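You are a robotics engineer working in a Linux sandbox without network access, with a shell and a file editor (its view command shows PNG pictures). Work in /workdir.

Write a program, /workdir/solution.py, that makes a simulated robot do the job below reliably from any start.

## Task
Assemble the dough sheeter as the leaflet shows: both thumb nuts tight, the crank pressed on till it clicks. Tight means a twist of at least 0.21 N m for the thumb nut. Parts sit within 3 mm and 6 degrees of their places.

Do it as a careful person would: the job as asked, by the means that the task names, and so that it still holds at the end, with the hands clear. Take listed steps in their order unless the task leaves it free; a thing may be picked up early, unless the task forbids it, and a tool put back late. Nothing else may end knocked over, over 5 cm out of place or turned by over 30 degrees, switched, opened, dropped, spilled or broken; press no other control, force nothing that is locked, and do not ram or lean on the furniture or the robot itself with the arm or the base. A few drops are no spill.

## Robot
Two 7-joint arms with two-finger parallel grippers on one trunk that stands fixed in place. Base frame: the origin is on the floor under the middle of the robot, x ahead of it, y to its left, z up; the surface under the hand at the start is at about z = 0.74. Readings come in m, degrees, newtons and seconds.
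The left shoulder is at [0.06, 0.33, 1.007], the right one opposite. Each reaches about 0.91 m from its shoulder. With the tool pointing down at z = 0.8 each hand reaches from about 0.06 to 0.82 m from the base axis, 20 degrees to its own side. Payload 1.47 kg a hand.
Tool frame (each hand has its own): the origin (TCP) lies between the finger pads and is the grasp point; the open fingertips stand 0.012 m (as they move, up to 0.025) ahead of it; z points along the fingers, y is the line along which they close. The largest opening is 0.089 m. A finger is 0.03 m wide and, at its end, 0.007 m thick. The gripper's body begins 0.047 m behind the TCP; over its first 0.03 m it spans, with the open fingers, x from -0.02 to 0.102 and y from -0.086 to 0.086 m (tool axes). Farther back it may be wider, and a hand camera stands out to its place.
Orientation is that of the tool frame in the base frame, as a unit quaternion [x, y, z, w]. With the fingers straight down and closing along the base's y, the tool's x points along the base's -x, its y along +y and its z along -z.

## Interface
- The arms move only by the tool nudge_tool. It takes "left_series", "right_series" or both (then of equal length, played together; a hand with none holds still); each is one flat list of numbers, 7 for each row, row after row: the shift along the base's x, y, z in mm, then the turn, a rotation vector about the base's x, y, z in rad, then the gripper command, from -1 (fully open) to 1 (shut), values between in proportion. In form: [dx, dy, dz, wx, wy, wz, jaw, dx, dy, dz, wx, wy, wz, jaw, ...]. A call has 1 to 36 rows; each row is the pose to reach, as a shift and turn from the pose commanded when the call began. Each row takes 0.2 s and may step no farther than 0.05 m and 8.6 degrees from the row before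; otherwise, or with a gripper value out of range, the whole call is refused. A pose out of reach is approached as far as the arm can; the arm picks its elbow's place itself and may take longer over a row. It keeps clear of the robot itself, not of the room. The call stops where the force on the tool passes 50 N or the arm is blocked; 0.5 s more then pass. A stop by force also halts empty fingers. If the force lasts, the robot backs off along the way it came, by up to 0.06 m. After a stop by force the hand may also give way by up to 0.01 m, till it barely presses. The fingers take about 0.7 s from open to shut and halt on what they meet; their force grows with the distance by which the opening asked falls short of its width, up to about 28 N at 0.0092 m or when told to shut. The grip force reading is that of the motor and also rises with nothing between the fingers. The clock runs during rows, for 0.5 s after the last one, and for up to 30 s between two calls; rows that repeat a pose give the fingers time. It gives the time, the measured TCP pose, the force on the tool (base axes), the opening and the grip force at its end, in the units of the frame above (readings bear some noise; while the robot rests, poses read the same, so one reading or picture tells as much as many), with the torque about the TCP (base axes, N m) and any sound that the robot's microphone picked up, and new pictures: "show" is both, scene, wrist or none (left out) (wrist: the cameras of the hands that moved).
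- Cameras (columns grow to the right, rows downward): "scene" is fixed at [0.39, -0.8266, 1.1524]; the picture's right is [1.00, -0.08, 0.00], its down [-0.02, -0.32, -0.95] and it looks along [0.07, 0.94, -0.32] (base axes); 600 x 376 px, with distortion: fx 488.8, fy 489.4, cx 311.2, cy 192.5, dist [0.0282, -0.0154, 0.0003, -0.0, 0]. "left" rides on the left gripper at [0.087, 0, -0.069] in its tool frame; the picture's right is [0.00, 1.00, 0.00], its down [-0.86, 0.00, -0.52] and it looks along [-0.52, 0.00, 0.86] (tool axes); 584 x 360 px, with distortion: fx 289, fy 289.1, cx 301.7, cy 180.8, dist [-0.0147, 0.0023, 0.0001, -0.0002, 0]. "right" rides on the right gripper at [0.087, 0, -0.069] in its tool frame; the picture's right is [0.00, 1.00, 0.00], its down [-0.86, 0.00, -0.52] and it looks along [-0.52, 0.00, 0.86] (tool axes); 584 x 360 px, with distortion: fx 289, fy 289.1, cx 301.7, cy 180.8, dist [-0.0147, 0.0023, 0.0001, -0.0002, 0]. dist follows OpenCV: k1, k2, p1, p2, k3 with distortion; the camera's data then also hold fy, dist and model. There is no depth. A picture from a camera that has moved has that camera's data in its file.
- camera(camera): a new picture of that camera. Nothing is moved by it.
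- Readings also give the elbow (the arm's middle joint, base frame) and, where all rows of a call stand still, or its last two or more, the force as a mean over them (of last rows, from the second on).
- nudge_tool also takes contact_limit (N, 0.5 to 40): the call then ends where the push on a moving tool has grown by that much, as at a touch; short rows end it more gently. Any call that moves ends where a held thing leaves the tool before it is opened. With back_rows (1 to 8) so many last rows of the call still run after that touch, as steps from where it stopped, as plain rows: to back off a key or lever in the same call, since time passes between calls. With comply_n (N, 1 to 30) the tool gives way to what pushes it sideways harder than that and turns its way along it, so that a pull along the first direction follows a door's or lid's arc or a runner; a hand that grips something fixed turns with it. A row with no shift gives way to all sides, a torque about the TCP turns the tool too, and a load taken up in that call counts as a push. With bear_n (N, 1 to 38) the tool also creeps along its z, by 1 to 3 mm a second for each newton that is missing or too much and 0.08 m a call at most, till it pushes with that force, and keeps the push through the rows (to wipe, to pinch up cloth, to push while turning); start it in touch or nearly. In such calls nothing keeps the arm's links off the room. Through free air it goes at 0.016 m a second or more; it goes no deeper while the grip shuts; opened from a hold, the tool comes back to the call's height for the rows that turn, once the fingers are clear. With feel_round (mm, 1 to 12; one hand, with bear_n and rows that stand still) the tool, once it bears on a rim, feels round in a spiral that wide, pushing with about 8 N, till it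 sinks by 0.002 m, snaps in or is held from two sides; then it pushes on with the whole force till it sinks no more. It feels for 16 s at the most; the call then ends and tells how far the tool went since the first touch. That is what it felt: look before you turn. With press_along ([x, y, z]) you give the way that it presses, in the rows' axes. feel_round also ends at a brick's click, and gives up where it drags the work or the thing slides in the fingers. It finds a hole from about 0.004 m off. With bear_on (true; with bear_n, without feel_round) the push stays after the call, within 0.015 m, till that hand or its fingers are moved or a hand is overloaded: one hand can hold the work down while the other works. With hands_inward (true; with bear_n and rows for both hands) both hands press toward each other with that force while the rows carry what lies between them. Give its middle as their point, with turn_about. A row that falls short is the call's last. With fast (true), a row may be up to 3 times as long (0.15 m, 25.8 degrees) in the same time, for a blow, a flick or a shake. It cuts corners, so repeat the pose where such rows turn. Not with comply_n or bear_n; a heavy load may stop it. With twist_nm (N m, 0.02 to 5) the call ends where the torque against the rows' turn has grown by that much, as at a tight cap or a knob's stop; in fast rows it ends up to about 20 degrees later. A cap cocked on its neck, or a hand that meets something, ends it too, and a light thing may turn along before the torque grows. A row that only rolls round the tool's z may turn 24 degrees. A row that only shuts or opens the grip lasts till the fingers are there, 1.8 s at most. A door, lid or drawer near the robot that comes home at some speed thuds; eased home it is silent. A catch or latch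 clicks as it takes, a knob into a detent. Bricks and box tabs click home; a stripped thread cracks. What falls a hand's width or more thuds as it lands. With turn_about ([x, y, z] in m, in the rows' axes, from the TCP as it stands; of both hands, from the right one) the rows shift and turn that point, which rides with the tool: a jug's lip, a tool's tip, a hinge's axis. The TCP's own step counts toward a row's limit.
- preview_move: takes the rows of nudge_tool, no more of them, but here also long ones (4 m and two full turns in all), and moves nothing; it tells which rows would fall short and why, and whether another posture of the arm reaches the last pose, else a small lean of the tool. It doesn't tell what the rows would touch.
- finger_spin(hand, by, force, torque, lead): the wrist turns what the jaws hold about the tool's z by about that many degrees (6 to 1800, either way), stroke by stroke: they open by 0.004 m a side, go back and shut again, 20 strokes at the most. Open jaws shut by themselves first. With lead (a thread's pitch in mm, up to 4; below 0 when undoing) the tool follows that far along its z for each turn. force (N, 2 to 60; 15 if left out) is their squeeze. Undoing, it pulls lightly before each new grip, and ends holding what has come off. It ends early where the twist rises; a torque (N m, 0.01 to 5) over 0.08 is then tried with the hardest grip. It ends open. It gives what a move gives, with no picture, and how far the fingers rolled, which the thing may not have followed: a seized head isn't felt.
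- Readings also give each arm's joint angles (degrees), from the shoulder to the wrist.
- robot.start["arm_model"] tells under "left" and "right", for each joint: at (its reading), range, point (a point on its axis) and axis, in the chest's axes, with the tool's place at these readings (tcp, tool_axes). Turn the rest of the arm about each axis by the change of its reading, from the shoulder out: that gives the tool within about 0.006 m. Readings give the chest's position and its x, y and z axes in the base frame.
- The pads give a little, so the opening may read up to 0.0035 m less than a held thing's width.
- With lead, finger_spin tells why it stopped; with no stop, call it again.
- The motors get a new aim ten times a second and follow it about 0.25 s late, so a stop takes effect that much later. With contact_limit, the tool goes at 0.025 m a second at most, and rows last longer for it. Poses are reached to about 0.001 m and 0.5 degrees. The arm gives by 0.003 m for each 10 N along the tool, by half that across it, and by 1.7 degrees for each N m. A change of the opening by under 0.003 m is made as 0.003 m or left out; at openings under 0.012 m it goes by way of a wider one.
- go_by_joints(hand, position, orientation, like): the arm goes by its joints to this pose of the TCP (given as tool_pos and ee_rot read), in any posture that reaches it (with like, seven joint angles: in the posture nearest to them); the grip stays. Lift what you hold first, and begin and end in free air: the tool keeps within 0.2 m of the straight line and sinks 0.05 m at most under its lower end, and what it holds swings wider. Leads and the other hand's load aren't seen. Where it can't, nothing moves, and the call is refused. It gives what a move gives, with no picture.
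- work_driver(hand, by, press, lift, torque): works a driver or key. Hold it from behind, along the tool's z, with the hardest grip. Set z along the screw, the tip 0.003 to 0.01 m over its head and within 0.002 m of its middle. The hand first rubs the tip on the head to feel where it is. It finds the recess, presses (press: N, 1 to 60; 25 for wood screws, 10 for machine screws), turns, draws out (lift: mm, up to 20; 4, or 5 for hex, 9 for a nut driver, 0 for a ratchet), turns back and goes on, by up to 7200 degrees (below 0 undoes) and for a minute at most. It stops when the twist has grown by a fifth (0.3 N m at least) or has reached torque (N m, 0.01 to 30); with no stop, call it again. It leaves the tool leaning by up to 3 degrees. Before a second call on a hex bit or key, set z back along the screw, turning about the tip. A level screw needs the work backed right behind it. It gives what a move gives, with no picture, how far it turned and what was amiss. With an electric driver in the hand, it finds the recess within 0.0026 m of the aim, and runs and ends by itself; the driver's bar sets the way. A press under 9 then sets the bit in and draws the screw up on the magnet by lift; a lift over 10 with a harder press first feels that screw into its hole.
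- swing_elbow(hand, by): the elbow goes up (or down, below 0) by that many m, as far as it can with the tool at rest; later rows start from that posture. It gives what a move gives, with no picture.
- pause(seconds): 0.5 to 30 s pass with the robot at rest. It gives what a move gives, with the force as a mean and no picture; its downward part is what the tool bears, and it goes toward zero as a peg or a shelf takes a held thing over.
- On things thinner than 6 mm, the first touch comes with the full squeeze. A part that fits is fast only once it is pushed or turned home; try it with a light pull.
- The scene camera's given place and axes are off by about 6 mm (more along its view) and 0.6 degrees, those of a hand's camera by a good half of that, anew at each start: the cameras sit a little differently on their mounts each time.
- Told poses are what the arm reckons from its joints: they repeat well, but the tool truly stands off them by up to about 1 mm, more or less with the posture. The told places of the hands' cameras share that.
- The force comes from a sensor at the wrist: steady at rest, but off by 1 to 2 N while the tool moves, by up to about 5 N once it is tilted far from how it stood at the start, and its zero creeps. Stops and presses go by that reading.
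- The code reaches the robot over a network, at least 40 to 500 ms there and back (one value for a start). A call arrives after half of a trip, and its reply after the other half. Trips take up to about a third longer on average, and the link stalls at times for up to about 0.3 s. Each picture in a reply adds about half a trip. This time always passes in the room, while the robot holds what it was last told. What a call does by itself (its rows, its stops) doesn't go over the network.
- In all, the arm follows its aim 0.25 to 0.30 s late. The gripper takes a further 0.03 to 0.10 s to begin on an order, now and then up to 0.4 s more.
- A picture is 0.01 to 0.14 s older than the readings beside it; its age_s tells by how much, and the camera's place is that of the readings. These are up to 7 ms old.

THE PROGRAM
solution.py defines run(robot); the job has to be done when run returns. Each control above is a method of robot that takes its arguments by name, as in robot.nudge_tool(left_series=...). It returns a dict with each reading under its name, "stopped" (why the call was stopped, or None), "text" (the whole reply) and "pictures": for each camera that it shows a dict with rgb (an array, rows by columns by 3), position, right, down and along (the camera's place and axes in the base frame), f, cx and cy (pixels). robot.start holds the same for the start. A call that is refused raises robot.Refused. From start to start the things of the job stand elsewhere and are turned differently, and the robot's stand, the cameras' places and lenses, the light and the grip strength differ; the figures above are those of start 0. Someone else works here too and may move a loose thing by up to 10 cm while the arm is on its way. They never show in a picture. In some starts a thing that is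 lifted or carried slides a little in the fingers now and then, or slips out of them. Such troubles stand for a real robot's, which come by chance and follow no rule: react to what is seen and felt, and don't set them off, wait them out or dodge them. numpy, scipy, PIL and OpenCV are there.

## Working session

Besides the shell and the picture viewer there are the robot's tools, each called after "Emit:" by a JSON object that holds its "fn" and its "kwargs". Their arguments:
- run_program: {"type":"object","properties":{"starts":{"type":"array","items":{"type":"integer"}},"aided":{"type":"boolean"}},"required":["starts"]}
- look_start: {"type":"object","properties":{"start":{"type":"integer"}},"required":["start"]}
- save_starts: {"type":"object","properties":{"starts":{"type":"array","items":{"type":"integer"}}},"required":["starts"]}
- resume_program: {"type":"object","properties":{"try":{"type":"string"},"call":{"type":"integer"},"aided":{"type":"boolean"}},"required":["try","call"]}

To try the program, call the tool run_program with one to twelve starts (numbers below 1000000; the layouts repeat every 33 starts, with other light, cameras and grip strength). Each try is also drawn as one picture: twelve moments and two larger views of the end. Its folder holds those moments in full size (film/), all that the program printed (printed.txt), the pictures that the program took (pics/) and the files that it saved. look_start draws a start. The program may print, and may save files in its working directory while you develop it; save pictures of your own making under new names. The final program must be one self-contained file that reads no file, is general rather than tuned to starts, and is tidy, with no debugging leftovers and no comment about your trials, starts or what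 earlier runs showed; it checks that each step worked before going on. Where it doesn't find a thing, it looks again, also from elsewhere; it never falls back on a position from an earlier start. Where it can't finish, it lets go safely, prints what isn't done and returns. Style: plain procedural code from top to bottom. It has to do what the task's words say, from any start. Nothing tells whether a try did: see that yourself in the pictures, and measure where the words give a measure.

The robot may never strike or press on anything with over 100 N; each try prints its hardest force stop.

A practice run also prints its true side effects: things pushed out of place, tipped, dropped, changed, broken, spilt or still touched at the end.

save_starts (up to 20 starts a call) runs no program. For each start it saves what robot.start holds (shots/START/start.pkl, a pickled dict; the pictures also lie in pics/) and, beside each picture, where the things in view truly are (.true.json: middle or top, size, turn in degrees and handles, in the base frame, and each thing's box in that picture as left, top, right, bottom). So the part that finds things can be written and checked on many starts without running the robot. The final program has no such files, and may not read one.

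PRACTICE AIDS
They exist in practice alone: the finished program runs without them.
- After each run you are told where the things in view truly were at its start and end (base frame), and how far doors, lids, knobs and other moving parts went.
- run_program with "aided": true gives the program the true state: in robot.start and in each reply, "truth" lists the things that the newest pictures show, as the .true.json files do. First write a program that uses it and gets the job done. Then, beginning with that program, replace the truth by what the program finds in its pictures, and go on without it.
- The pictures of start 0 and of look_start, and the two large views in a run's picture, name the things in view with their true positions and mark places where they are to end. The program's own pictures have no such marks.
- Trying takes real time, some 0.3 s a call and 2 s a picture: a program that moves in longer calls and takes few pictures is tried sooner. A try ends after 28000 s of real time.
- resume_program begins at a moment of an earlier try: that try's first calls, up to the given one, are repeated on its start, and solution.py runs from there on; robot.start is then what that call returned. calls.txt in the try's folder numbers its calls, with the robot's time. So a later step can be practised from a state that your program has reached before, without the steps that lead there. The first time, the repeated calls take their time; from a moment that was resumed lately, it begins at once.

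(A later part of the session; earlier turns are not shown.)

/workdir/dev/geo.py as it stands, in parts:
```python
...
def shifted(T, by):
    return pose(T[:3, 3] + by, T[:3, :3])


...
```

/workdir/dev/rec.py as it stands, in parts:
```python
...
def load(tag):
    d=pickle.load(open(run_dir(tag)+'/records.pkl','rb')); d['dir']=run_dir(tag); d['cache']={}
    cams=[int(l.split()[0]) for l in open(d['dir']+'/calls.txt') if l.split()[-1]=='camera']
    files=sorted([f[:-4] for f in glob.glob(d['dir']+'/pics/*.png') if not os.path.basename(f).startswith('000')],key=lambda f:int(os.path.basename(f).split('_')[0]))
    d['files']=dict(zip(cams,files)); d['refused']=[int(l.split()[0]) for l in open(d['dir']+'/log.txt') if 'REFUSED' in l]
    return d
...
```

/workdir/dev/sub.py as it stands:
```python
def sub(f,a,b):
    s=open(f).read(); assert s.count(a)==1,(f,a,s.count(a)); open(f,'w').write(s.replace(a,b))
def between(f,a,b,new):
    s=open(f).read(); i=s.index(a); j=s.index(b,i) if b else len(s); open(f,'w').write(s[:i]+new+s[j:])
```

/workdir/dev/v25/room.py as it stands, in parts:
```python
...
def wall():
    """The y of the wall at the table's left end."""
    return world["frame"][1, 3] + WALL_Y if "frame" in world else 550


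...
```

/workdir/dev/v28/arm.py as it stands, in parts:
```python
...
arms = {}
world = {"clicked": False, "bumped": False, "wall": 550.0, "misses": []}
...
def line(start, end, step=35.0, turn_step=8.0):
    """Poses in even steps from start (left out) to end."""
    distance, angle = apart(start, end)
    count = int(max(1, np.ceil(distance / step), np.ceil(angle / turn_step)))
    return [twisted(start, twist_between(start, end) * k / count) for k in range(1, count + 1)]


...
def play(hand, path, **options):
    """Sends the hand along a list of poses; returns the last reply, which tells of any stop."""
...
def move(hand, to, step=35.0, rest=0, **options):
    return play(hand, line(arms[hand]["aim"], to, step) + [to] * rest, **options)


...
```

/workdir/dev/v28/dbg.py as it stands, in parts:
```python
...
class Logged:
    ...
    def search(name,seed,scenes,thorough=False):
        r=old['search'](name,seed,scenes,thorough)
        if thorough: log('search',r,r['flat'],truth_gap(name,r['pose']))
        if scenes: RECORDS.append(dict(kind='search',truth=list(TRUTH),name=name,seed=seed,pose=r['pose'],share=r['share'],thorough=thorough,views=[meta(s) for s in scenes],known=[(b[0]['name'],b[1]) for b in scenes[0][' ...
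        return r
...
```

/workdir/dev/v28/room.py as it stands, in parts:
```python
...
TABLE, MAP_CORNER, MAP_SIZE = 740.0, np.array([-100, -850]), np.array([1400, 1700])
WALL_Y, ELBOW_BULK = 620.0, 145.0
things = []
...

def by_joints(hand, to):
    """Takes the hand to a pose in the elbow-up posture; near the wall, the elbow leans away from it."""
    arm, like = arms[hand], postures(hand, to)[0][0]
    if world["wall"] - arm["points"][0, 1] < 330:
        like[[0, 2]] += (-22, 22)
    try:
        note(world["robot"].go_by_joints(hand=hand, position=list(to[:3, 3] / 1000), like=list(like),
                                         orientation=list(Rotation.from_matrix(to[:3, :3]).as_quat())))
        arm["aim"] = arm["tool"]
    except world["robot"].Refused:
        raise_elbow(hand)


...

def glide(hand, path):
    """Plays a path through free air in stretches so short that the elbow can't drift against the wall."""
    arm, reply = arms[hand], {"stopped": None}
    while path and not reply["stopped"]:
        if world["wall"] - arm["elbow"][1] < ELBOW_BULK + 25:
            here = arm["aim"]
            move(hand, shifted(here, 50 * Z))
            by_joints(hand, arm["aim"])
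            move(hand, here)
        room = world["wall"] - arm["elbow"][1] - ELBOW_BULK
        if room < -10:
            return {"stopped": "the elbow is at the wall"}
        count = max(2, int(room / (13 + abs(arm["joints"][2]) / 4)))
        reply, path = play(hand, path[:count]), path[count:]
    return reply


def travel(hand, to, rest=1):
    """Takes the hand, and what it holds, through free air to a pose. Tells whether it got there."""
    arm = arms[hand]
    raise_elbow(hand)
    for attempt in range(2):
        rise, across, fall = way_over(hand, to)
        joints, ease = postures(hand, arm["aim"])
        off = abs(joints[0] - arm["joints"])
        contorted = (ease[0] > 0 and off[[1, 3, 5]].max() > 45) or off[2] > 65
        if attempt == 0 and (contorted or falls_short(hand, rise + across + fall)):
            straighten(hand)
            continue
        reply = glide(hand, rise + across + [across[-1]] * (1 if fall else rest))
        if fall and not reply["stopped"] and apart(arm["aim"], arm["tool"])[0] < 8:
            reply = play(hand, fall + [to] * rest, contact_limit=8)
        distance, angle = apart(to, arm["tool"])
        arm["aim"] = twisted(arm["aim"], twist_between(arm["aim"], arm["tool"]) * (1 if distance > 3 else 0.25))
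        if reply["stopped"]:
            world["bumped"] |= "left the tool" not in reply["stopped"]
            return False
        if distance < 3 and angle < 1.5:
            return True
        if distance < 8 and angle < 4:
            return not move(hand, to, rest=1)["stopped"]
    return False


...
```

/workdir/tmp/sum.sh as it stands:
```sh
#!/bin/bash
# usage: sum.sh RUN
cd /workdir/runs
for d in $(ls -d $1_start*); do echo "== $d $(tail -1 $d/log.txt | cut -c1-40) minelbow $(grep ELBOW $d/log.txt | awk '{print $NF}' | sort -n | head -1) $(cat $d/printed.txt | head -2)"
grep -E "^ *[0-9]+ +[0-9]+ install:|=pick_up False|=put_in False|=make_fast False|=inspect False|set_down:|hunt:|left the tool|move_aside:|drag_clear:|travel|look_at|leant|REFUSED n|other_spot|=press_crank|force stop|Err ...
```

```bash
cd /workdir/dev; export OMP_NUM_THREADS=1 OPENBLAS_NUM_THREADS=1; cat > q12.py <<'E'
import pickle,glob,numpy as np
np.set_printoptions(suppress=True,linewidth=200,precision=0)
for f in sorted(glob.glob('/workdir/runs/02[3-9]_*/records.pkl')):
    try: d=pickle.load(open(f,'rb'))
    except Exception as e: continue
    if 'postures' not in d or 'frame' not in d['world']: continue
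    P=d['postures']; wall=d['world']['frame'][1,3]+620; n=0
    for a,b in zip(P,P[1:]):
        if b[1]=='go_by_joints' and abs(a[2]-b[2]).max()>0.05 and abs(a[4]-b[4]).max()<1 and n<4:
            n+=1
            print(f.split('/')[3],b[0],a[2][:4],'->',b[2][:4],'gap',round(wall-1000*a[3][1]),'->',round(wall-1000*b[3][1]))
E
python3 q12.py | head -70; grep -h "leant" ../runs/0*/log.txt | cut -c1-200 | head
```

```text
023_start75 78 [ 26. -36.  -2. 128.] -> [  5. -37.  12. 129.] gap 162 -> 219
023_start75 131 [ 22. -41.   2. 147.] -> [  8. -42.  13. 147.] gap 165 -> 209
023_start75 255 [-35.  13.  36. 123.] -> [-24.  12.  24. 122.] gap 183 -> 196
023_start75 269 [-33.  15.  18. 134.] -> [-33.  15.  18. 134.] gap 166 -> 166
023_start76 592 [ 67. -38. -86. 135.] -> [-36.  -0.  11. 132.] gap 136 -> 300
023_start87 11 [ 18. -52.   3. 144.] -> [ 12. -52.   7. 144.] gap 264 -> 286
023_start88 8 [ 53. -25. -27. 108.] -> [ -3. -23.  14. 108.] gap 190 -> 286
023_start88 216 [ 1. 46. 18. 31.] -> [-10.   1.  16.  94.] gap 291 -> 276
023_start88 294 [-26.  49.  15.  81.] -> [-27.  49.  15.  81.] gap 169 -> 169
023_start88 298 [-28.  44.  16.  81.] -> [-28.  44.  16.  81.] gap 171 -> 171
023_start89 10 [ 32. -25.  -9. 119.] -> [  2. -26.  14. 119.] gap 173 -> 232
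023_start89 77 [ 23. -31. -21. 134.] -> [-20. -29.  14. 133.] gap 162 -> 268
023_start89 395 [ 40. -30.  -9. 144.] -> [ 12. -31.  15. 143.] gap 150 -> 213
023_start89 594 [ 24. -37.   2. 134.] -> [ 10. -38.  13. 134.] gap 169 -> 210
023_start94 9 [ 62. -19. -38. 112.] -> [ -3. -15.  17. 112.] gap 208 -> 288
024_start121 8 [ 40. -26. -19. 119.] -> [ -3. -26.  14. 119.] gap 210 -> 295
024_start121 126 [ 30. -40. -25. 118.] -> [-33. -35.  13. 119.] gap 185 -> 358
024_start121 321 [-37.  36.  31.  91.] -> [-30.  35.  21.  91.] gap 173 -> 192
024_start121 325 [-32.  44.  25.  84.] -> [-28.  43.  20.  83.] gap 173 -> 183
024_start74 8 [ 43. -31. -22. 120.] -> [ -6. -29.  13. 120.] gap 232 -> 342
024_start77 9 [ 57. -19. -34. 108.] -> [ -5. -15.  17. 108.] gap 261 -> 338
024_start84 142 [ 36. -31. -21. 155.] -> [ -1. -29.  15. 155.] gap 144 -> 237
024_start84 384 [ 28. -32.  -8. 132.] -> [ -2. -34.  14. 132.] gap 161 -> 238
024_start84 433 [ 20. -29. -31. 156.] -> [-24. -26.  14. 156.] gap 161 -> 266
024_start84 508 [ 34. -33.  -5. 141.] -> [  9. -34.  15. 140.] gap 153 -> 215
024_start98 8 [ 49. -29. -24. 113.] -> [ -8. -27.  15. 113.] gap 230 -> 345
025_start107 7 [ 37. -21. -15. 110.] -> [ -2. -21.  15. 110.] gap 275 -> 336
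025_start124 8 [ 36. -25. -16. 118.] -> [ -3. -25.  14. 118.] gap 261 -> 337
025_start126 7 [ 33. -33. -16. 117.] -> [  1. -31.   5. 117.] gap 143 -> 223
025_start126 135 [ 45. -28. -28. 150.] -> [ -2. -26.  16. 150.] gap 135 -> 237
025_start126 318 [ 56. -26. -19. 146.] -> [ 19. -25.  15. 146.] gap 141 -> 207
025_start126 360 [ 11. -37. -33. 158.] -> [-38. -31.  15. 157.] gap 164 -> 298
026_start111 8 [ 33. -31. -26. 121.] -> [-28. -29.  19. 122.] gap 240 -> 382
026_start111 19 [ -82. -106.   31.  145.] -> [ -6. -21.  17. 115.] gap 615 -> 341
026_start111 110 [ 42. -53. -20. 139.] -> [-10. -50.  10. 140.] gap 171 -> 363
026_start112 8 [ 54. -22. -38. 114.] -> [ -3. -17.   9. 114.] gap 193 -> 282
026_start118 8 [ 23. -31. -14. 118.] -> [  7. -29.  -3. 118.] gap 267 -> 305
026_start163 10 [ 36. -23. -13. 112.] -> [ -0. -23.  15. 112.] gap 272 -> 333
026_start163 239 [ 70.  33.   6. 107.] -> [42.  0. 17. 94.] gap 514 -> 367
027_start118 8 [ 23. -31. -14. 118.] -> [  7. -29.  -3. 118.] gap 267 -> 305
027_start119 8 [ 43. -31. -22. 119.] -> [ -6. -29.  12. 120.] gap 181 -> 292
027_start119 349 [-78. -18. 146.  95.] -> [15.  1. 37. 94.] gap 408 -> 313
027_start119 367 [-87.  30. 133. 121.] -> [ 14. -20.  17. 122.] gap 157 -> 273
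027_start123 367 [-79. -17. 145.  89.] -> [30.  0. 24. 95.] gap 552 -> 464
028_start133 8 [ 38. -29. -28. 117.] -> [-30. -27.  21. 118.] gap 237 -> 381
028_start133 19 [ -82. -106.   31.  146.] -> [ -6. -21.  17. 115.] gap 615 -> 341
028_start200 7 [ 35. -25. -15. 108.] -> [ -8. -25.  15. 108.] gap 214 -> 294
028_start234 8 [ 37. -34. -19. 117.] -> [  1. -32.   4. 117.] gap 182 -> 271
028_start301 25 [ 23. -51.  -0. 144.] -> [ 12. -52.   7. 144.] gap 141 -> 184
028_start301 30 [ 14. -48.  -3. 132.] -> [ -8. -49.   9. 132.] gap 173 -> 253
028_start301 522 [ 24. -28. -12. 119.] -> [-12. -28.  14. 119.] gap 171 -> 252
028_start301 674 [ 15. -39. -12. 121.] -> [-24. -39.  11. 121.] gap 171 -> 285
029_start400 7 [ 51. -22. -25. 110.] -> [ -1. -20.  16. 110.] gap 156 -> 236
029_start400 131 [ 32. -28. -15. 125.] -> [ -8. -28.  15. 125.] gap 161 -> 248
029_start400 213 [ 20. -35. -11. 122.] -> [-17. -35.  12. 122.] gap 169 -> 268
029_start400 364 [ 22. -31. -11. 135.] -> [-11. -32.  14. 135.] gap 171 -> 254
029_start404 151 [-87. -20. 148.  90.] -> [19.  1. 36. 94.] gap 465 -> 365
029_start416 336 [-32.  42.  24.  86.] -> [-30.  42.  21.  86.] gap 165 -> 172
029_start416 348 [-30.  48.  18.  84.] -> [-28.  48.  17.  84.] gap 161 -> 165
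029_start416 352 [-28.  43.  16.  83.] -> [-28.  43.  16.  83.] gap 172 -> 172
029_start416 401 [ 48. -30. -54. 144.] -> [-24. -18.  15. 146.] gap 151 -> 300
 108  215   >>  the right forearm leant on something, up to 49 N | hardest press of base, trunk or arm so far: 41 N | stops so far: 1 | stopped in row 7 (right hand): the arm was blocked (forearm on s
 493  921   >>  the left forearm leant on something, up to 24 N | hardest press of base, trunk or arm so far: 41 N | stops so far: 2 | stopped in row 13 (left hand): the arm was blocked (forearm on so
 334  585   >>  the left forearm leant on something, up to 26 N | stops so far: 1 | stopped in row 12 (left hand): the arm was blocked (forearm on something outside) left at [-47.0 253.5 112.4] F [-0.
 614 1045   >>  the left forearm leant on something, up to 8 N left at [0.7 328.6 51.4] F [0.2 0.4 -0.3] w 88.80
 616 1047   >>  the left forearm leant on something, up to 8 N left at [-0.1 329.9 100.9] F [0.5 0.2 -0.5] w 88.80
 618 1050   >>  the left forearm leant on something, up to 12 N | stops so far: 1 | stopped in row 2 (left hand): the arm was blocked left at [1.2 327.9 56.6] F [0.2 0.3 -0.6] w 88.80
 622 1054   >>  the left forearm leant on something, up to 8 N | stops so far: 1 left at [1.2 327.4 56.4] F [0.0 0.1 -0.2] w 88.80
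 624 1055   >>  the left forearm leant on something, up to 8 N | stops so far: 1 left at [0.7 328.6 106.4] F [0.3 0.3 -0.9] w 88.80
 626 1058   >>  the left forearm leant on something, up to 17 N | stops so far: 1 left at [1.5 326.6 56.5] F [0.4 0.3 -0.5] w 88.80
 628 1059   >>  the left forearm leant on something, up to 8 N | stops so far: 1 left at [0.6 327.0 106.3] F [0.3 0.2 -0.8] w 88.80
```

```bash
cd /workdir/dev; python3 - <<'E'
from sub import *
sub('room.py','''def by_joints(hand, to):
    """Takes the hand to a pose in the elbow-up posture; near the wall, the elbow leans away from it."""
''','''def by_joints(hand, to, lean=LEAN):
    """Takes the hand to a pose in the elbow-up posture; near the wall, with the upper arm rolled by the lean."""
''')
sub('room.py','like[[0, 2]] += (-22, 22)','like[[0, 2]] += (-lean, lean)')
sub('room.py','WALL_Y, ELBOW_BULK = 620.0, 145.0','WALL_Y, ELBOW_BULK, LEAN = 620.0, 145.0, 22.0')
between('room.py','def glide(hand, path):','def travel(','''def elbow_room(hand):
    return world["wall"] - arms[hand]["elbow"][1] - ELBOW_BULK


def shun_wall(hand):
    """Leans the elbow away from the wall, and tells whether it has room. If not, the hand draws up and away, too."""
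    here, lean = arms[hand]["aim"], -LEAN * np.sign(arms[hand]["joints"][1])
    move(hand, shifted(here, 50 * Z))
    by_joints(hand, arms[hand]["aim"], lean)
    if elbow_room(hand) > -5:
        move(hand, here)
        if elbow_room(hand) > -10:
            return True
    play(hand, line(arms[hand]["aim"], shifted(here, 60 * Z), 10) + line(shifted(here, 60 * Z),
                                                                         shifted(here, (0, -50, 80)), 10),
         contact_limit=5)
    return False


def glide(hand, path):
    """Plays a path through free air in stretches so short that the elbow can't drift against the wall."""
    reply = {"stopped": None}
    while path and not reply["stopped"]:
        if elbow_room(hand) < 25 and not shun_wall(hand):
            return {"stopped": "the elbow is at the wall"}
        count = max(2, int(elbow_room(hand) / (13 + abs(arms[hand]["joints"][2]) / 4)))
        reply, path = play(hand, path[:count]), path[count:]
    return reply


''')
sub('room.py','''    play(hand, line(arms[hand]["aim"], shifted(here, 60 * Z), 10) + line(shifted(here, 60 * Z),
                                                                         shifted(here, (0, -50, 80)), 10),
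         contact_limit=5)
''','''    for shift in ((0, 0, 60), (0, -50, 80)):
        move(hand, shifted(here, shift), step=10, contact_limit=5)
''')
E
./mk.sh dbg; grep -n "def glide" -B22 -A12 room.py
```

```text
2332 /workdir/solution.py
178-        except world["robot"].Refused:
179-            pass
180-
181-
182-def elbow_room(hand):
183-    return world["wall"] - arms[hand]["elbow"][1] - ELBOW_BULK
184-
185-
186-def shun_wall(hand):
187-    """Leans the elbow away from the wall, and tells whether it has room. If not, the hand draws up and away, too."""
188-    here, lean = arms[hand]["aim"], -LEAN * np.sign(arms[hand]["joints"][1])
189-    move(hand, shifted(here, 50 * Z))
190-    by_joints(hand, arms[hand]["aim"], lean)
191-    if elbow_room(hand) > -5:
192-        move(hand, here)
193-        if elbow_room(hand) > -10:
194-            return True
195-    for shift in ((0, 0, 60), (0, -50, 80)):
196-        move(hand, shifted(here, shift), step=10, contact_limit=5)
197-    return False
198-
199-
200:def glide(hand, path):
201-    """Plays a path through free air in stretches so short that the elbow can't drift against the wall."""
202-    reply = {"stopped": None}
203-    while path and not reply["stopped"]:
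204-        if elbow_room(hand) < 25 and not shun_wall(hand):
205-            return {"stopped": "the elbow is at the wall"}
206-        count = max(2, int(elbow_room(hand) / (13 + abs(arms[hand]["joints"][2]) / 4)))
207-        reply, path = play(hand, path[:count]), path[count:]
208-    return reply
209-
210-
211-def travel(hand, to, rest=1):
212-    """Takes the hand, and what it holds, through free air to a pose. Tells whether it got there."""
```

```bash
cd /workdir; grep -h "stopped in row\|'stopped'" runs/029*/log.txt | sed 's/.*stopped in row [0-9]* ([a-z]* hand): //' | cut -c1-60 | sort | uniq -c | sort -rn | head; awk '/install: crank handle/{n++} n==1' runs/029_start408/log.txt | cut -c1-200 | head -70
```

```text
      3 it sank and bears again, or is held from two sides right at 
      1 the held thing left the tool right at [94.4 -300.3 57.3] F [
      1 the held thing left the tool right at [4.9 -374.3 112.8] F [
      1 the held thing left the tool right at [27.3 -173.0 126.2] F 
      1 the held thing left the tool right at [-34.6 159.8 261.8] F 
      1 the held thing left the tool left at [53.7 274.0 58.0] F [-0
      1 the held thing left the tool left at [28.6 96.1 205.0] F [0.
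      1 the arm was blocked left at [1.2 327.9 56.6] F [0.2 0.3 -0.6
      1 it sank and bears again, or is held from two sides left at [
      1 TOUCH left at [1.0 114.8 140.5] F [-2.4 9.6 2.3] w 0.00 righ
 629 1346 install: crank handle <0.0 -104.5 98.0|0 0 0>
 629 1346  inspect: crank handle<-150.8 -150.9 10.8|0 -90 0>s0.43
 637 1356   search crank handle<-149.8 -150.5 9.7|0 -90 0>s0.47 True err[1.1 -0.0 -0.3]t90
 637 1356   refind crank handle (633, 637) [0.9 0.7 -1.8 -0.5 0.3 -0.2] 0.43 err[0.8 0.2 -0.8]t90
 637 1356  =inspect True
 637 1356  plan crank handle<-149.8 -150.5 9.7|0 -90 0>s0.47 <0.0 -104.5 98.0|0 0 0> -> (right c2.5 grip(w10 c0.6 tip[-3.9 -17.4 -26.5] z[-1.0 0.0 0.3]) tool<-116.8 -167.9 29.8|-178 -0 24> spot=None)
 637 1356  pick_up: right crank handle<-149.8 -150.5 9.7|0 -90 0>s0.47 <-149.8 -150.5 9.7|0 -90 0> grip(w10 c0.6 tip[-3.9 -17.4 -26.5] z[-1.0 0.0 0.3])
 641 1364   refind crank handle (641) [0.3 0.2 -0.5 -0.1 -0.2 -0.3] 0.47 err[1.2 0.1 -0.7]t90
 643 1367   >>  TOUCH right at [-113.3 -167.5 41.8] F [0.5 -0.4 -1.8] w 19.60
 644 1368  =pick_up False
 644 1368  inspect: crank handle<-149.8 -150.5 9.7|0 -90 0>s0.47
 651 1376   search crank handle<-148.9 -149.9 10.3|0 -90 0>s0.41 True err[1.1 0.6 0.3]t90
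 651 1376   refind crank handle (647, 651) [0.8 0.7 0.2 0.3 -0.0 -0.2] 0.42 err[0.8 0.6 -0.3]t90
 651 1376  =inspect True
 651 1376  plan crank handle<-148.9 -149.9 10.3|0 -90 0>s0.41 <0.0 -104.5 98.0|0 0 0> -> (right c3.6 grip(w10 c0.6 tip[-3.9 -17.4 -26.5] z[-1.0 0.0 0.3]) tool<-115.9 -167.2 30.5|0 -165 0> spot=None)
 651 1376  pick_up: right crank handle<-148.9 -149.9 10.3|0 -90 0>s0.41 <-148.9 -149.9 10.3|0 -90 0> grip(w10 c0.6 tip[-3.9 -17.4 -26.5] z[-1.0 0.0 0.3])
 655 1384   refind crank handle (655) [-1.0 -0.2 -0.3 -0.1 -0.1 -0.1] 0.44 err[0.1 0.4 0.2]t90
 658 1388   jaws right 0 -> 11.20 F [0.5 -0.2 -2.0]
 658 1388   lift_off: right
 660 1392   =lift_off True
 660 1392  =pick_up True
 660 1392  put_in: right <0.0 -104.5 98.0|0 0 0>
 660 1392   choose_goal right <0.0 -104.5 98.0|0 0 0> -> (<0.0 -104.5 98.0|-0 -105 0>, 0.00)
 662 1394   >>  heard: thud | stopped in row 10 (right hand): the held thing left the tool right at [27.3 -173.0 126.2] F [0.3 0.2 -1.6] w 0.00
 662 1394   travel right <26.9 -172.9 126.3|0 -180 0> -> False
 662 1394   line_up right <0.0 -104.5 98.0|0 0 0> -> None
 662 1394  =put_in False
 662 1394  make_fast: crank handle<0.5 -155.5 10.9|0 -105 -0>s0.00 <0.0 -104.5 98.0|0 0 0>
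 665 1397   refind frame (665) [-0.8 -0.0 -0.0 -0.1 -0.0 -0.1] 0.40 
 665 1397   refind crank handle (665) [1.8 22.6 -0.7 -1.9 0.9 -0.4] 0.09 err[-14.8 71.5 61.1]t90
 669 1406   refind frame (669) [0.8 -0.4 -0.8 0.0 -0.0 -0.4] 0.51 
 669 1406   refind crank handle (665, 669) [-0.7 0.1 -5.4 -0.2 0.3 -0.0] -0.13 err[-16.9 49.7 55.2]t90
 672 1411   refind frame (672) [-0.6 -0.2 -1.0 0.1 0.1 -0.1] 0.50 
 672 1411   refind crank handle (665, 669, 672) [0.4 -0.0 -5.9 0.1 0.3 0.1] -0.12 err[-15.8 49.6 54.6]t90
 672 1411   see_in_seat right crank handle<1.1 -155.3 10.9|0 -105 0>s0.00 <0.0 -104.5 98.0|0 0 0> -> None
 672 1411  =make_fast False
 672 1411  inspect: crank handle<1.1 -155.3 10.9|0 -105 0>s0.00
 679 1421   search crank handle<-9.2 -152.7 9.2|-2 -90 -2>s0.47 True err[0.6 0.3 -0.8]t90
 679 1421   refind crank handle (676, 679) [-3.6 2.4 -1.3 -1.1 1.4 -0.4] 0.15 err[7.7 1.1 6.7]t90
 679 1421  =inspect True
 679 1421  plan crank handle<-9.2 -152.7 9.2|-2 -90 -2>s0.47 <0.0 -104.5 98.0|0 0 0> -> (right c2.6 grip(w10 c1.0 tip[-1.9 -17.4 -27.0] z[-1.0 0.0 0.3]) tool<23.5 -171.4 31.2|-178 3 24> spot=None)
 679 1421  pick_up: right crank handle<-9.2 -152.7 9.2|-2 -90 -2>s0.47 <-9.2 -152.7 9.2|-2 -90 -2> grip(w10 c1.0 tip[-1.9 -17.4 -27.0] z[-1.0 0.0 0.3])
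 683 1429   refind crank handle (683) [-0.1 0.3 0.8 0.5 -0.4 -0.1] 0.47 err[0.4 0.5 -0.1]t90
 685 1432   >>  TOUCH right at [25.0 -171.2 41.3] F [0.3 0.1 -1.7] w 19.60
 686 1434  =pick_up False
 686 1434  inspect: crank handle<-9.2 -152.7 9.2|-2 -90 -2>s0.47
 692 1441   search crank handle<-9.0 -152.7 9.0|-1 -90 -2>s0.45 True err[0.9 0.4 -1.0]t90
 692 1441   refind crank handle (689, 692) [0.0 0.3 -1.3 0.1 -0.6 0.1] 0.45 err[0.7 0.6 -1.9]t90
 692 1441  =inspect True
 692 1441  plan crank handle<-9.0 -152.7 9.0|-1 -90 -2>s0.45 <0.0 -104.5 98.0|0 0 0> -> (right c4.6 grip(w10 c1.0 tip[-1.9 -17.4 -27.0] z[-1.0 0.0 0.3]) tool<23.8 -171.2 31.0|-3 -165 -0> spot=None)
 692 1441  pick_up: right crank handle<-9.0 -152.7 9.0|-1 -90 -2>s0.45 <-9.0 -152.7 9.0|-1 -90 -2> grip(w10 c1.0 tip[-1.9 -17.4 -27.0] z[-1.0 0.0 0.3])
 697 1457   refind crank handle (697) [-0.7 -0.0 0.3 -0.1 -0.1 0.2] 0.44 err[0.4 0.5 -0.6]t90
 700 1462   jaws right 0 -> 10.80 F [0.4 0.1 -1.8]
 700 1462   lift_off: right
 701 1464   =lift_off True
 701 1464  =pick_up True
 701 1464  put_in: right <0.0 -104.5 98.0|0 0 0>
 701 1464   choose_goal right <0.0 -104.5 98.0|0 0 0> -> (<-0.0 -104.5 98.0|-0 -105 0>, 0.00)
 704 1466   refind crank handle (704) [-0.1 0.1 0.5 -0.1 -0.0 0.1] 0.45 err[-0.1 -0.4 -0.0]t90
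 704 1466   refind frame (704) [-0.4 0.5 -1.0 0.1 0.1 -0.0] 0.50 
 706 1469   refind crank handle (706) [-0.2 0.0 0.2 0.0 0.1 0.1] 0.45 err[0.3 -0.2 0.6]t90
 706 1469   refind frame (706) [-0.4 0.1 -0.7 0.1 0.1 -0.0] 0.39 
 706 1469   line_up right <0.0 -104.5 98.0|0 0 0> -> (<27.3 -122.3 126.1|-0 -180 -0>, 0.00)
 708 1473   >>  TOUCH right at [27.1 -124.1 125.6] F [-0.2 -0.8 -1.5] w 11.20
 708 1473  =put_in True
 708 1473  release: right
 708 1473   brace:
 713 1483    >>  TOUCH left at [0.5 114.5 139.7] F [0.1 0.6 0.0] w 0.00
 713 1483    bear: left [-0.0 -1.0 0.0] 8
 714 1485     >>   left at [0.9 114.3 139.6] F [-3.0 10.8 3.0] w 0.00
```

```bash
cd /workdir; python3 - <<'E'
import glob,pickle,re
r={}
for f in glob.glob('runs/0[12]*_start*/records.pkl'):
    try: d=pickle.load(open(f,'rb'))
    except Exception: continue
    if not isinstance(d,dict) or 'world' not in d or 'frame' not in d['world']: continue
    s=int(re.search(r'start(\d+)',f).group(1)); r.setdefault(s%33,set()).add((round(d['world']['frame'][0,3]/10),round(d['world']['frame'][1,3]/10)))
for k in sorted(r): print(k,r[k],end='; ')
E
```

```text
0 {(43, 8), (42, 8)}; 1 {(43, 3), (43, 4)}; 2 {(53, -2)}; 3 {(58, -2)}; 4 {(53, -7), (52, -7)}; 5 {(48, -7)}; 6 {(42, 3)}; 7 {(43, 13)}; 8 {(47, 3), (48, 3)}; 9 {(48, -7)}; 10 {(48, 3)}; 11 {(53, 3)}; 12 {(43, 3)}; 13 {(47, -2)}; 14 {(48, 8)}; 15 {(48, 3)}; 16 {(48, 8)}; 17 {(42, 8)}; 18 {(48, -7)}; 19 {(43, 3)}; 20 {(57, -2), (58, -2)}; 21 {(48, 3)}; 22 {(67, -2), (68, -1)}; 23 {(43, -7)}; 24 {(42, 13), (43, 13)}; 25 {(63, 3)}; 26 {(53, 3)}; 27 {(42, -7)}; 28 {(48, -2)}; 29 {(42, 3)}; 30 {(57, -2)}; 31 {(42, 3)}; 32 {(63, 3)}; 
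```

Emit:
{"fn": "run_program", "kwargs": {"starts": [400,401,405,414,419,423], "aided": true}}

```text
start 400: the program ran to its end; ended at 1806 s after 833 calls; force stops 0; side effects: none; picture: runs/030_start400/film.png
truly, at the start (base frame, m): bottom bearing middle [0.682, 0.16, 0.751], turned -37.0 degrees; bottom bearing middle [0.363, 0.347, 0.761], turned 54.0 degrees; middle bearing middle [0.469, 0.395, 0.751], turned -71.0 degrees; middle bearing middle [0.41, 0.241, 0.772], turned -104.0 degrees; top bearing middle [0.353, 0.001, 0.765], turned 65.0 degrees; top bearing middle [0.457, 0.127, 0.765], turned -16.0 degrees; white roller middle [0.544, 0.21, 0.779], turned 0.0 degrees; steel roller middle [0.614, 0.199, 0.779], turned 0.0 degrees; feed plate middle [0.525, -0.41, 0.772], turned -90.0 degrees; feed plate middle [0.412, -0.458, 0.77], turned 2.0 degrees; top bridge middle [0.618, -0.37, 0.77], turned -90.0 degrees; flour duster middle [0.392, -0.175, 0.78], turned 136.0 degrees; thumb nut middle [0.388, 0.056, 0.76], turned -74.0 degrees; thumb nut middle [0.391, 0.116, 0.76], turned 45.0 degrees; crank handle middle [0.403, -0.255, 0.763], turned 0.0 degrees; sheeter frame middle [0.525, -0.07, 0.825], turned -90.0 degrees
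truly, at the end (base frame, m): bottom bearing middle [0.525, -0.155, 0.801], turned -90.0 degrees; bottom bearing middle [0.525, 0.015, 0.801], turned -90.0 degrees; middle bearing middle [0.525, 0.016, 0.83], turned 90.0 degrees; middle bearing middle [0.525, -0.155, 0.83], turned -90.0 degrees; top bearing middle [0.525, -0.155, 0.863], turned 90.0 degrees; white roller middle [0.525, -0.07, 0.81], turned 0.0 degrees; steel roller middle [0.525, -0.08, 0.85], turned -180.0 degrees; feed plate middle [0.585, -0.07, 0.826], turned -90.0 degrees; feed plate middle [0.465, -0.069, 0.826], turned 90.0 degrees; top bridge middle [0.525, -0.07, 0.886], turned -90.0 degrees; flour duster middle [0.526, -0.07, 0.912], turned 31.0 degrees; thumb nut middle [0.546, 0.015, 0.892], turned 167.0 degrees; thumb nut middle [0.505, -0.155, 0.892], turned -46.0 degrees; crank handle middle [0.523, -0.21, 0.823], turned -178.0 degrees

start 401: the program ran to its end; ended at 1666 s after 749 calls; force stops 0; side effects: none; picture: runs/030_start401/film.png
truly, at the start (base frame, m): bottom bearing middle [0.457, 0.072, 0.761], turned -135.0 degrees; bottom bearing middle [0.361, 0.248, 0.761], turned -59.0 degrees; middle bearing middle [0.441, 0.26, 0.772], turned -75.0 degrees; middle bearing middle [0.338, 0.019, 0.772], turned -61.0 degrees; top bearing middle [0.473, 0.354, 0.759], turned 180.0 degrees; top bearing middle [0.386, 0.359, 0.759], turned -140.0 degrees; white roller middle [0.494, 0.21, 0.779], turned 0.0 degrees; steel roller middle [0.564, 0.199, 0.779], turned 0.0 degrees; feed plate middle [0.475, -0.41, 0.772], turned -90.0 degrees; feed plate middle [0.37, -0.41, 0.772], turned -90.0 degrees; top bridge middle [0.568, -0.37, 0.77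], turned -90.0 degrees; flour duster middle [0.501, -0.281, 0.78], turned 25.0 degrees; thumb nut middle [0.34, 0.068, 0.76], turned -96.0 degrees; thumb nut middle [0.338, -0.06, 0.76], turned -90.0 degrees; crank handle middle [0.353, -0.255, 0.763], turned 0.0 degrees; sheeter frame middle [0.475, -0.07, 0.825], turned -90.0 degrees
truly, at the end (base frame, m): bottom bearing middle [0.475, -0.155, 0.801], turned 90.0 degrees; middle bearing middle [0.475, 0.016, 0.83], turned -90.0 degrees; middle bearing middle [0.475, -0.155, 0.83], turned 90.0 degrees; top bearing middle [0.475, -0.155, 0.863], turned 90.0 degrees; top bearing middle [0.475, 0.016, 0.863], turned -90.0 degrees; white roller middle [0.475, -0.069, 0.81], turned 0.0 degrees; steel roller middle [0.476, -0.079, 0.85], turned -180.0 degrees; feed plate middle [0.535, -0.069, 0.826], turned -91.0 degrees; feed plate middle [0.416, -0.069, 0.826], turned 90.0 degrees; top bridge middle [0.475, -0.07, 0.886], turned 90.0 degrees; flour duster middle [0.475, -0.069, 0.912], turned -87.0 degrees; thumb nut middle [0.496, 0.015, 0.892], turned -75.0 degrees; thumb nut middle [0.455, -0.155, 0.892], turned 29.0 degrees; crank handle middle [0.472, -0.21, 0.822], turned 180.0 degrees

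start 405: the program ran to its end; ended at 1929 s after 824 calls; force stops 0; side effects: none; picture: runs/030_start405/film.png
truly, at the start (base frame, m): bottom bearing middle [0.28, -0.043, 0.756], turned -104.0 degrees; bottom bearing middle [0.301, 0.24, 0.761], turned 124.0 degrees; middle bearing middle [0.629, 0.061, 0.757], turned -41.0 degrees; middle bearing middle [0.487, 0.077, 0.772], turned -82.0 degrees; top bearing middle [0.337, 0.091, 0.765], turned -86.0 degrees; top bearing middle [0.416, 0.099, 0.765], turned -113.0 degrees; white roller middle [0.494, 0.21, 0.779], turned 0.0 degrees; steel roller middle [0.564, 0.199, 0.779], turned 0.0 degrees; feed plate middle [0.475, -0.41, 0.772], turned -90.0 degrees; feed plate middle [0.347, -0.465, 0.77], turned 172.0 degrees; top bridge middle [0.568, -0.37, 0.77], turned -90.0 degrees; flour duster middle [0.5, -0.239, 0.78], turned 63.0 degrees; thumb nut middle [0.305, 0.001, 0.76], turned 57.0 degrees; thumb nut middle [0.285, -0.368, 0.753], turned 117.0 degrees; crank handle middle [0.353, -0.255, 0.763], turned 0.0 degrees; sheeter frame middle [0.475, -0.07, 0.825], turned -90.0 degrees
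truly, at the end (base frame, m): bottom bearing middle [0.474, -0.155, 0.801], turned -89.0 degrees; middle bearing middle [0.475, 0.015, 0.83], turned 90.0 degrees; middle bearing middle [0.474, -0.155, 0.83], turned -90.0 degrees; top bearing middle [0.475, 0.015, 0.863], turned -90.0 degrees; top bearing middle [0.474, -0.155, 0.863], turned 90.0 degrees; white roller middle [0.475, -0.069, 0.81], turned 180.0 degrees; steel roller middle [0.475, -0.08, 0.85], turned 180.0 degrees; feed plate middle [0.534, -0.07, 0.826], turned -90.0 degrees; feed plate middle [0.415, -0.069, 0.826], turned -90.0 degrees; top bridge middle [0.474, -0.07, 0.886], turned -90.0 degrees; flour duster middle [0.474, -0.069, 0.912], turned -178.0 degrees; thumb nut middle [0.454, -0.155, 0.892], turned -174.0 degrees; crank handle middle [0.471, -0.21, 0.822], turned 180.0 degrees

start 414: the program ran to its end; ended at 1843 s after 911 calls; force stops 0; side effects: none; picture: runs/030_start414/film.png
truly, at the start (base frame, m): bottom bearing middle [0.503, 0.083, 0.761], turned -87.0 degrees; bottom bearing middle [0.28, 0.258, 0.756], turned -100.0 degrees; middle bearing middle [0.278, 0.346, 0.766], turned 56.0 degrees; middle bearing middle [0.296, -0.057, 0.772], turned -16.0 degrees; top bearing middle [0.365, 0.381, 0.751], turned 146.0 degrees; top bearing middle [0.395, 0.082, 0.765], turned -69.0 degrees; white roller middle [0.494, 0.21, 0.779], turned 0.0 degrees; steel roller middle [0.564, 0.199, 0.779], turned 0.0 degrees; feed plate middle [0.475, -0.41, 0.772], turned -90.0 degrees; feed plate middle [0.359, -0.483, 0.77], turned 102.0 degrees; top bridge middle [0.568, -0.37, 0.77], turned -90.0 degrees; flour duster middle [0.338, -0.14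, 0.78], turned -90.0 degrees; thumb nut middle [0.417, 0.161, 0.76], turned 136.0 degrees; thumb nut middle [0.354, -0.057, 0.76], turned -96.0 degrees; crank handle middle [0.353, -0.255, 0.763], turned 0.0 degrees; sheeter frame middle [0.475, -0.07, 0.825], turned -90.0 degrees
truly, at the end (base frame, m): bottom bearing middle [0.475, -0.155, 0.801], turned -90.0 degrees; middle bearing middle [0.475, 0.016, 0.83], turned 90.0 degrees; middle bearing middle [0.475, -0.155, 0.83], turned 90.0 degrees; top bearing middle [0.475, 0.016, 0.863], turned -90.0 degrees; top bearing middle [0.475, -0.155, 0.863], turned -90.0 degrees; white roller middle [0.475, -0.07, 0.81], turned 0.0 degrees; steel roller middle [0.475, -0.08, 0.85], turned 180.0 degrees; feed plate middle [0.534, -0.07, 0.826], turned -90.0 degrees; feed plate middle [0.416, -0.069, 0.826], turned -90.0 degrees; top bridge middle [0.475, -0.069, 0.886], turned 90.0 degrees; flour duster middle [0.476, -0.07, 0.912], turned 6.0 degrees; thumb nut middle [0.454, -0.155, 0.892], turned -177.0 degrees; thumb nut middle [0.495, 0.015, 0.892], turned 47.0 degrees; crank handle middle [0.472, -0.21, 0.822], turned 180.0 degrees

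start 419: the program ran to its end; ended at 1743 s after 880 calls; force stops 0; side effects: none; picture: runs/030_start419/film.png
truly, at the start (base frame, m): bottom bearing middle [0.257, 0.073, 0.761], turned 115.0 degrees; bottom bearing middle [0.289, -0.17, 0.761], turned 130.0 degrees; middle bearing middle [0.385, 0.118, 0.772], turned 112.0 degrees; middle bearing middle [0.273, 0.243, 0.772], turned 127.0 degrees; top bearing middle [0.313, 0.318, 0.765], turned -38.0 degrees; top bearing middle [0.585, 0.1, 0.751], turned 47.0 degrees; white roller middle [0.444, 0.21, 0.779], turned 0.0 degrees; steel roller middle [0.514, 0.199, 0.779], turned 0.0 degrees; feed plate middle [0.425, -0.41, 0.772], turned -90.0 degrees; feed plate middle [0.296, -0.467, 0.771], turned 79.0 degrees; top bridge middle [0.518, -0.37, 0.77], turned -90.0 degrees; flour duster middle [0.612, -0.018, 0.758], turned -92.0 degrees; thumb nut middle [0.23, -0.045, 0.748], turned 123.0 degrees; thumb nut middle [0.297, -0.113, 0.76], turned -14.0 degrees; crank handle middle [0.303, -0.255, 0.763], turned 0.0 degrees; sheeter frame middle [0.425, -0.07, 0.825], turned -90.0 degrees
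truly, at the end (base frame, m): bottom bearing middle [0.425, 0.016, 0.801], turned 89.0 degrees; bottom bearing middle [0.425, -0.155, 0.801], turned 90.0 degrees; middle bearing middle [0.425, -0.155, 0.83], turned 90.0 degrees; middle bearing middle [0.425, 0.016, 0.83], turned -90.0 degrees; top bearing middle [0.425, 0.016, 0.863], turned 90.0 degrees; top bearing middle [0.425, -0.154, 0.863], turned -90.0 degrees; white roller middle [0.425, -0.069, 0.81], turned 0.0 degrees; steel roller middle [0.425, -0.08, 0.85], turned -180.0 degrees; feed plate middle [0.484, -0.069, 0.826], turned -90.0 degrees; feed plate middle [0.366, -0.069, 0.826], turned -89.0 degrees; top bridge middle [0.426, -0.07, 0.886], turned -90.0 degrees; flour duster middle [0.426, -0.069, 0.912], turned 120.0 degrees; thumb nut middle [0.405, -0.155, 0.892], turned 158.0 degrees; crank handle middle [0.422, -0.21, 0.822], turned -180.0 degrees

start 423: the program ran to its end; ended at 2142 s after 949 calls; force stops 1, the hardest at 50 N; side effects: none; picture: runs/030_start423/film.png
truly, at the start (base frame, m): bottom bearing middle [0.571, 0.271, 0.756], turned -115.0 degrees; bottom bearing middle [0.36, 0.363, 0.749], turned 93.0 degrees; middle bearing middle [0.202, 0.325, 0.757], turned -91.0 degrees; middle bearing middle [0.266, 0.12, 0.772], turned -51.0 degrees; top bearing middle [0.317, 0.337, 0.765], turned 139.0 degrees; top bearing middle [0.216, 0.04, 0.751], turned 73.0 degrees; white roller middle [0.444, 0.21, 0.779], turned 0.0 degrees; steel roller middle [0.514, 0.199, 0.779], turned 0.0 degrees; feed plate middle [0.425, -0.41, 0.772], turned -90.0 degrees; feed plate middle [0.29, -0.356, 0.77], turned 8.0 degrees; top bridge middle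 [0.518, -0.37, 0.77], turned -90.0 degrees; flour duster middle [0.461, -0.218, 0.78], turned -161.0 degrees; thumb nut middle [0.257, 0.255, 0.76], turned -76.0 degrees; thumb nut middle [0.309, 0.058, 0.76], turned -106.0 degrees; crank handle middle [0.303, -0.255, 0.763], turned 0.0 degrees; sheeter frame middle [0.425, -0.07, 0.825], turned -90.0 degrees
truly, at the end (base frame, m): bottom bearing middle [0.425, -0.156, 0.801], turned 90.0 degrees; bottom bearing middle [0.425, 0.015, 0.801], turned 91.0 degrees; middle bearing middle [0.425, 0.015, 0.83], turned 90.0 degrees; middle bearing middle [0.425, -0.156, 0.83], turned -90.0 degrees; top bearing middle [0.425, 0.015, 0.863], turned 90.0 degrees; top bearing middle [0.425, -0.156, 0.863], turned 90.0 degrees; white roller middle [0.425, -0.071, 0.81], turned -180.0 degrees; steel roller middle [0.426, -0.08, 0.85], turned 180.0 degrees; feed plate middle [0.484, -0.071, 0.826], turned -90.0 degrees; feed plate middle [0.366, -0.07, 0.826], turned 90.0 degrees; top bridge middle [0.426, -0.07, 0.886], turned 90.0 degrees; flour duster middle [0.426, -0.069, 0.912], turned 43.0 degrees; thumb nut middle [0.405, -0.155, 0.892], turned 67.0 degrees; thumb nut middle [0.446, 0.015, 0.892], turned 25.0 degrees; crank handle middle [0.423, -0.21, 0.823], turned -179.0 degrees
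```

```bash
cd /workdir; tmp/sum.sh 030 420; grep -n -B14 -A16 "stops so far: 1" runs/030_start423/log.txt | cut -c1-260 | head -60
```

```text
== 030_start400  833 1806 END real 1665.38 cpu 239.94 MB minelbow  
  bottom bearing: 115:set_down: 158:set_down: 185:SLIP 185:travel 185:=put_inFalse
== 030_start401  749 1666 END real 1586.87 cpu 209.73 MB minelbow 138.46 
== 030_start405  824 1929 END real 1813.29 cpu 324.67 MB minelbow  
== 030_start414  911 1843 END real 1744.38 cpu 294.76 MB minelbow 141.84 
  top bearing: 460:=pick_upFalse 475:=inspectFalse 496:set_down: 533:set_down: 578:move_aside: 609:set_down:
== 030_start419  880 1743 END real 1628.98 cpu 234.50 MB minelbow  
== 030_start423  949 2142 END real 1987.24 cpu 278.17 MB minelbow  
  thumb nut: 809:travel
470- 786 1657  =inspect True
471- 786 1657  plan thumb nut<-167.9 325.1 7.8|0 -0 -21>s0.62 <-20.5 -85.0 146.2|0 0 0> -> (right c0.1 grip(w27 c0.0 tip[-0.0 0.0 -5.6] z[0.0 0.0 -1.0]) tool<-167.9 325.1 27.0|-151 98 -0> spot=None)
472- 786 1657  pick_up: right thumb nut<-167.9 325.1 7.8|0 -0 -21>s0.62 <-167.9 325.1 7.8|-0 -0 114> grip(w27 c0.0 tip[-0.0 0.0 -5.6] z[0.0 0.0 -1.0])
473- 791 1673   by_joints left <-148.6 315.7 206.7|-147 89 12> 22.00 -> None
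474- 799 1690   refind thumb nut (799) [-0.4 -0.2 0.2 0.1 -0.1 0.2] 0.58 err[-0.5 -0.0 0.7]t0
475- 802 1696   jaws right 0 -> 27.10 F [-0.9 0.5 0.7]
476- 802 1696   lift_off: right
477- 804 1701   =lift_off True
478- 804 1701  =pick_up True
479- 804 1701  put_in: right <-20.5 -85.0 146.2|0 0 0>
480- 804 1701   choose_goal right <-20.5 -85.0 146.2|0 0 0> -> (<-20.5 -85.0 146.2|0 -0 -165>, 0.00)
481- 808 1706   REFUSED go_by_joints it found no way there; nothing moved
482- 808 1706   by_joints right <-166.6 176.8 347.1|151 97 0> -> None
483- 808 1706   straighten right -> None
484: 809 1709   >>  stops so far: 1, the hardest at 50 N | stopped in row 8 (right hand): the force on the tool passed its limit at 50 N (the readings are from after the stop) right at [-71.7 200.0 82.1] F [-0.7 0.6 3.2] w 27.10
485- 809 1709   travel right <-20.6 -85.0 210.7|178 23 0> -> False
486- 810 1709   refind thumb nut (810) [0.1 -0.3 2.4 -8.0 -9.9 -0.2] 0.52 err[-0.2 -0.9 1.6]t11
487- 810 1709   choose_goal right <-20.5 -85.0 146.2|0 0 0> -> (<-20.5 -85.0 146.2|0 0 -60>, 0.00)
488- 812 1712   REFUSED go_by_joints it found no way there; nothing moved
489- 812 1712   by_joints right <-107.1 144.5 347.1|158 86 0> -> None
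490- 812 1712   straighten right -> None
491- 816 1722   refind thumb nut (816) [-0.0 -0.0 -0.0 -0.1 0.0 -0.0] 0.57 err[-0.7 0.9 1.5]t3
492- 816 1722   refind top bridge (816) [0.1 0.3 -0.4 -0.0 0.0 0.0] 0.48 err[-0.7 0.6 0.2]t0
493- 818 1725   refind thumb nut (818) [0.0 -0.0 -0.0 -0.1 0.0 -0.0] 0.58 err[-0.4 0.7 1.0]t3
494- 818 1725   refind top bridge (818) [0.1 0.5 -0.2 -0.1 0.0 0.0] 0.41 err[-0.7 0.8 0.4]t0
495- 818 1725   line_up right <-20.5 -85.0 146.2|0 0 0> -> (<-22.2 -81.6 163.0|84 146 -9>, 0.00)
496- 820 1730   >>  TOUCH right at [-22.6 -81.0 171.6] F [-1.0 0.9 0.6] w 27.10
497- 820 1730   bear: right [-0.0 -0.0 -1.0] 2
498: 821 1733    >>  the right tool went since the first touch: [-0.0008, -0.0005, -0.0073] | stops so far: 1, the hardest at 50 N | stopped in row 2 (right hand): it sank and bears again, or is held from two sides right at [-23.1 -81.3 164.0] F [-1.4 1.1 0.7]
499- 821 1733   =bear None
500- 821 1733  =put_in True
501- 821 1733  release: right
502- 822 1734   jaws right 35.20 -> 35.30 F [-1.1 0.9 0.7]
503- 824 1737  =release None
504- 824 1737  follow_frame:
505- 827 1745   by_joints right <-26.7 -76.2 347.1|-174 -44 -0> -> None
506- 827 1745   straighten right -> None
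507- 838 1766   refind top bridge (830, 834, 838) [-0.4 -0.1 -0.2 -0.0 0.0 0.1] 0.45 err[-1.2 0.2 0.4]t0
508- 838 1766   refind top bridge (830, 834, 838) [0.0 -0.0 -0.2 -0.0 0.0 0.0] 0.45 err[-1.2 0.2 0.4]t0
509- 838 1766   refind top bridge (830, 834, 838) [0.0 0.0 -0.2 -0.0 0.1 -0.0] 0.43 err[-1.2 0.2 0.3]t0
510- 838 1766  =follow_frame None
511- 838 1766  make_fast: thumb nut<-21.5 -84.2 147.2|-0 -0 -60>s0.00 <-20.5 -85.0 146.2|0 0 0>
512- 842 1773   refind top bridge (842) [-0.0 1.0 -1.2 0.1 -0.1 -0.2] 0.47 err[-1.4 1.1 -0.7]t0
513- 842 1773   refind thumb nut (842) [-0.7 -0.7 -0.0 0.0 0.0 -0.6] 0.50 err[-1.5 -0.0 0.8]t0
514- 842 1773   see_in_seat right thumb nut<-21.2 -85.7 146.2|0 0 -1>s0.00 <-20.5 -85.0 146.2|0 0 0> -> <-21.2 -85.7 146.2|0 0 -1>
515- 842 1773   tighten: thumb nut<-21.2 -85.7 146.2|0 0 -1>s0.00 <-20.5 -85.0 146.2|0 0 0>
516- 846 1780    refind top bridge (846) [0.6 -0.3 -0.4 0.0 -0.0 -0.3] 0.45 err[-0.7 0.4 0.1]t0
517: 849 1847    >> finger_spin stops so far: 1, the hardest at 50 N | fingers rolled: 1060.0 | strokes: 7 right at [-20.4 -85.4 164.5] F [-1.4 0.7 0.7] w 41.30
518: 850 1908    >> finger_spin stops so far: 1, the hardest at 50 N | fingers rolled: 940.0 | strokes: 6 right at [-20.1 -85.9 162.6] F [-1.2 0.9 1.0] w 41.30
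519: 851 1949    >> finger_spin stops so far: 1, the hardest at 50 N | fingers rolled: 182.0 | strokes: 5 | stopped: the twist at the wrist rose to the torque asked for right at [-20.0 -85.8 161.7] F [-0.9 0.8 0.7] w 41.30
520- 852 1950    jaws right 40 -> 41.30 F [-0.9 0.9 0.8]
521- 856 1955    refind top bridge (856) [0.1 0.4 -0.4 0.0 -0.0 0.1] 0.47 err[-1.1 1.0 0.2]t0
522- 856 1955    refind thumb nut (856) [-0.3 -0.9 0.4 0.0 -0.0 -0.1] 0.44 err[-0.8 -0.2 1.1]t0
523- 856 1955    see_in_seat right thumb nut<-20.8 -85.9 140.4|0 -0 -0>s0.00 <-20.5 -85.0 140.0|0 0 0> -> <-20.8 -85.9 140.4|0 -0 -0>
524- 856 1955   =tighten True
525- 856 1955  =make_fast True
526- 856 1955 =install True
527- 856 1955 install: crank handle <0.0 -104.5 98.0|0 0 0>
528- 856 1955  inspect: crank handle<-151.1 -150.6 11.0|0 -90 0>s0.42
529- 863 1967   search crank handle<-150.5 -150.4 10.3|0 -90 0>s0.41 True err[0.1 0.4 0.2]t90
```

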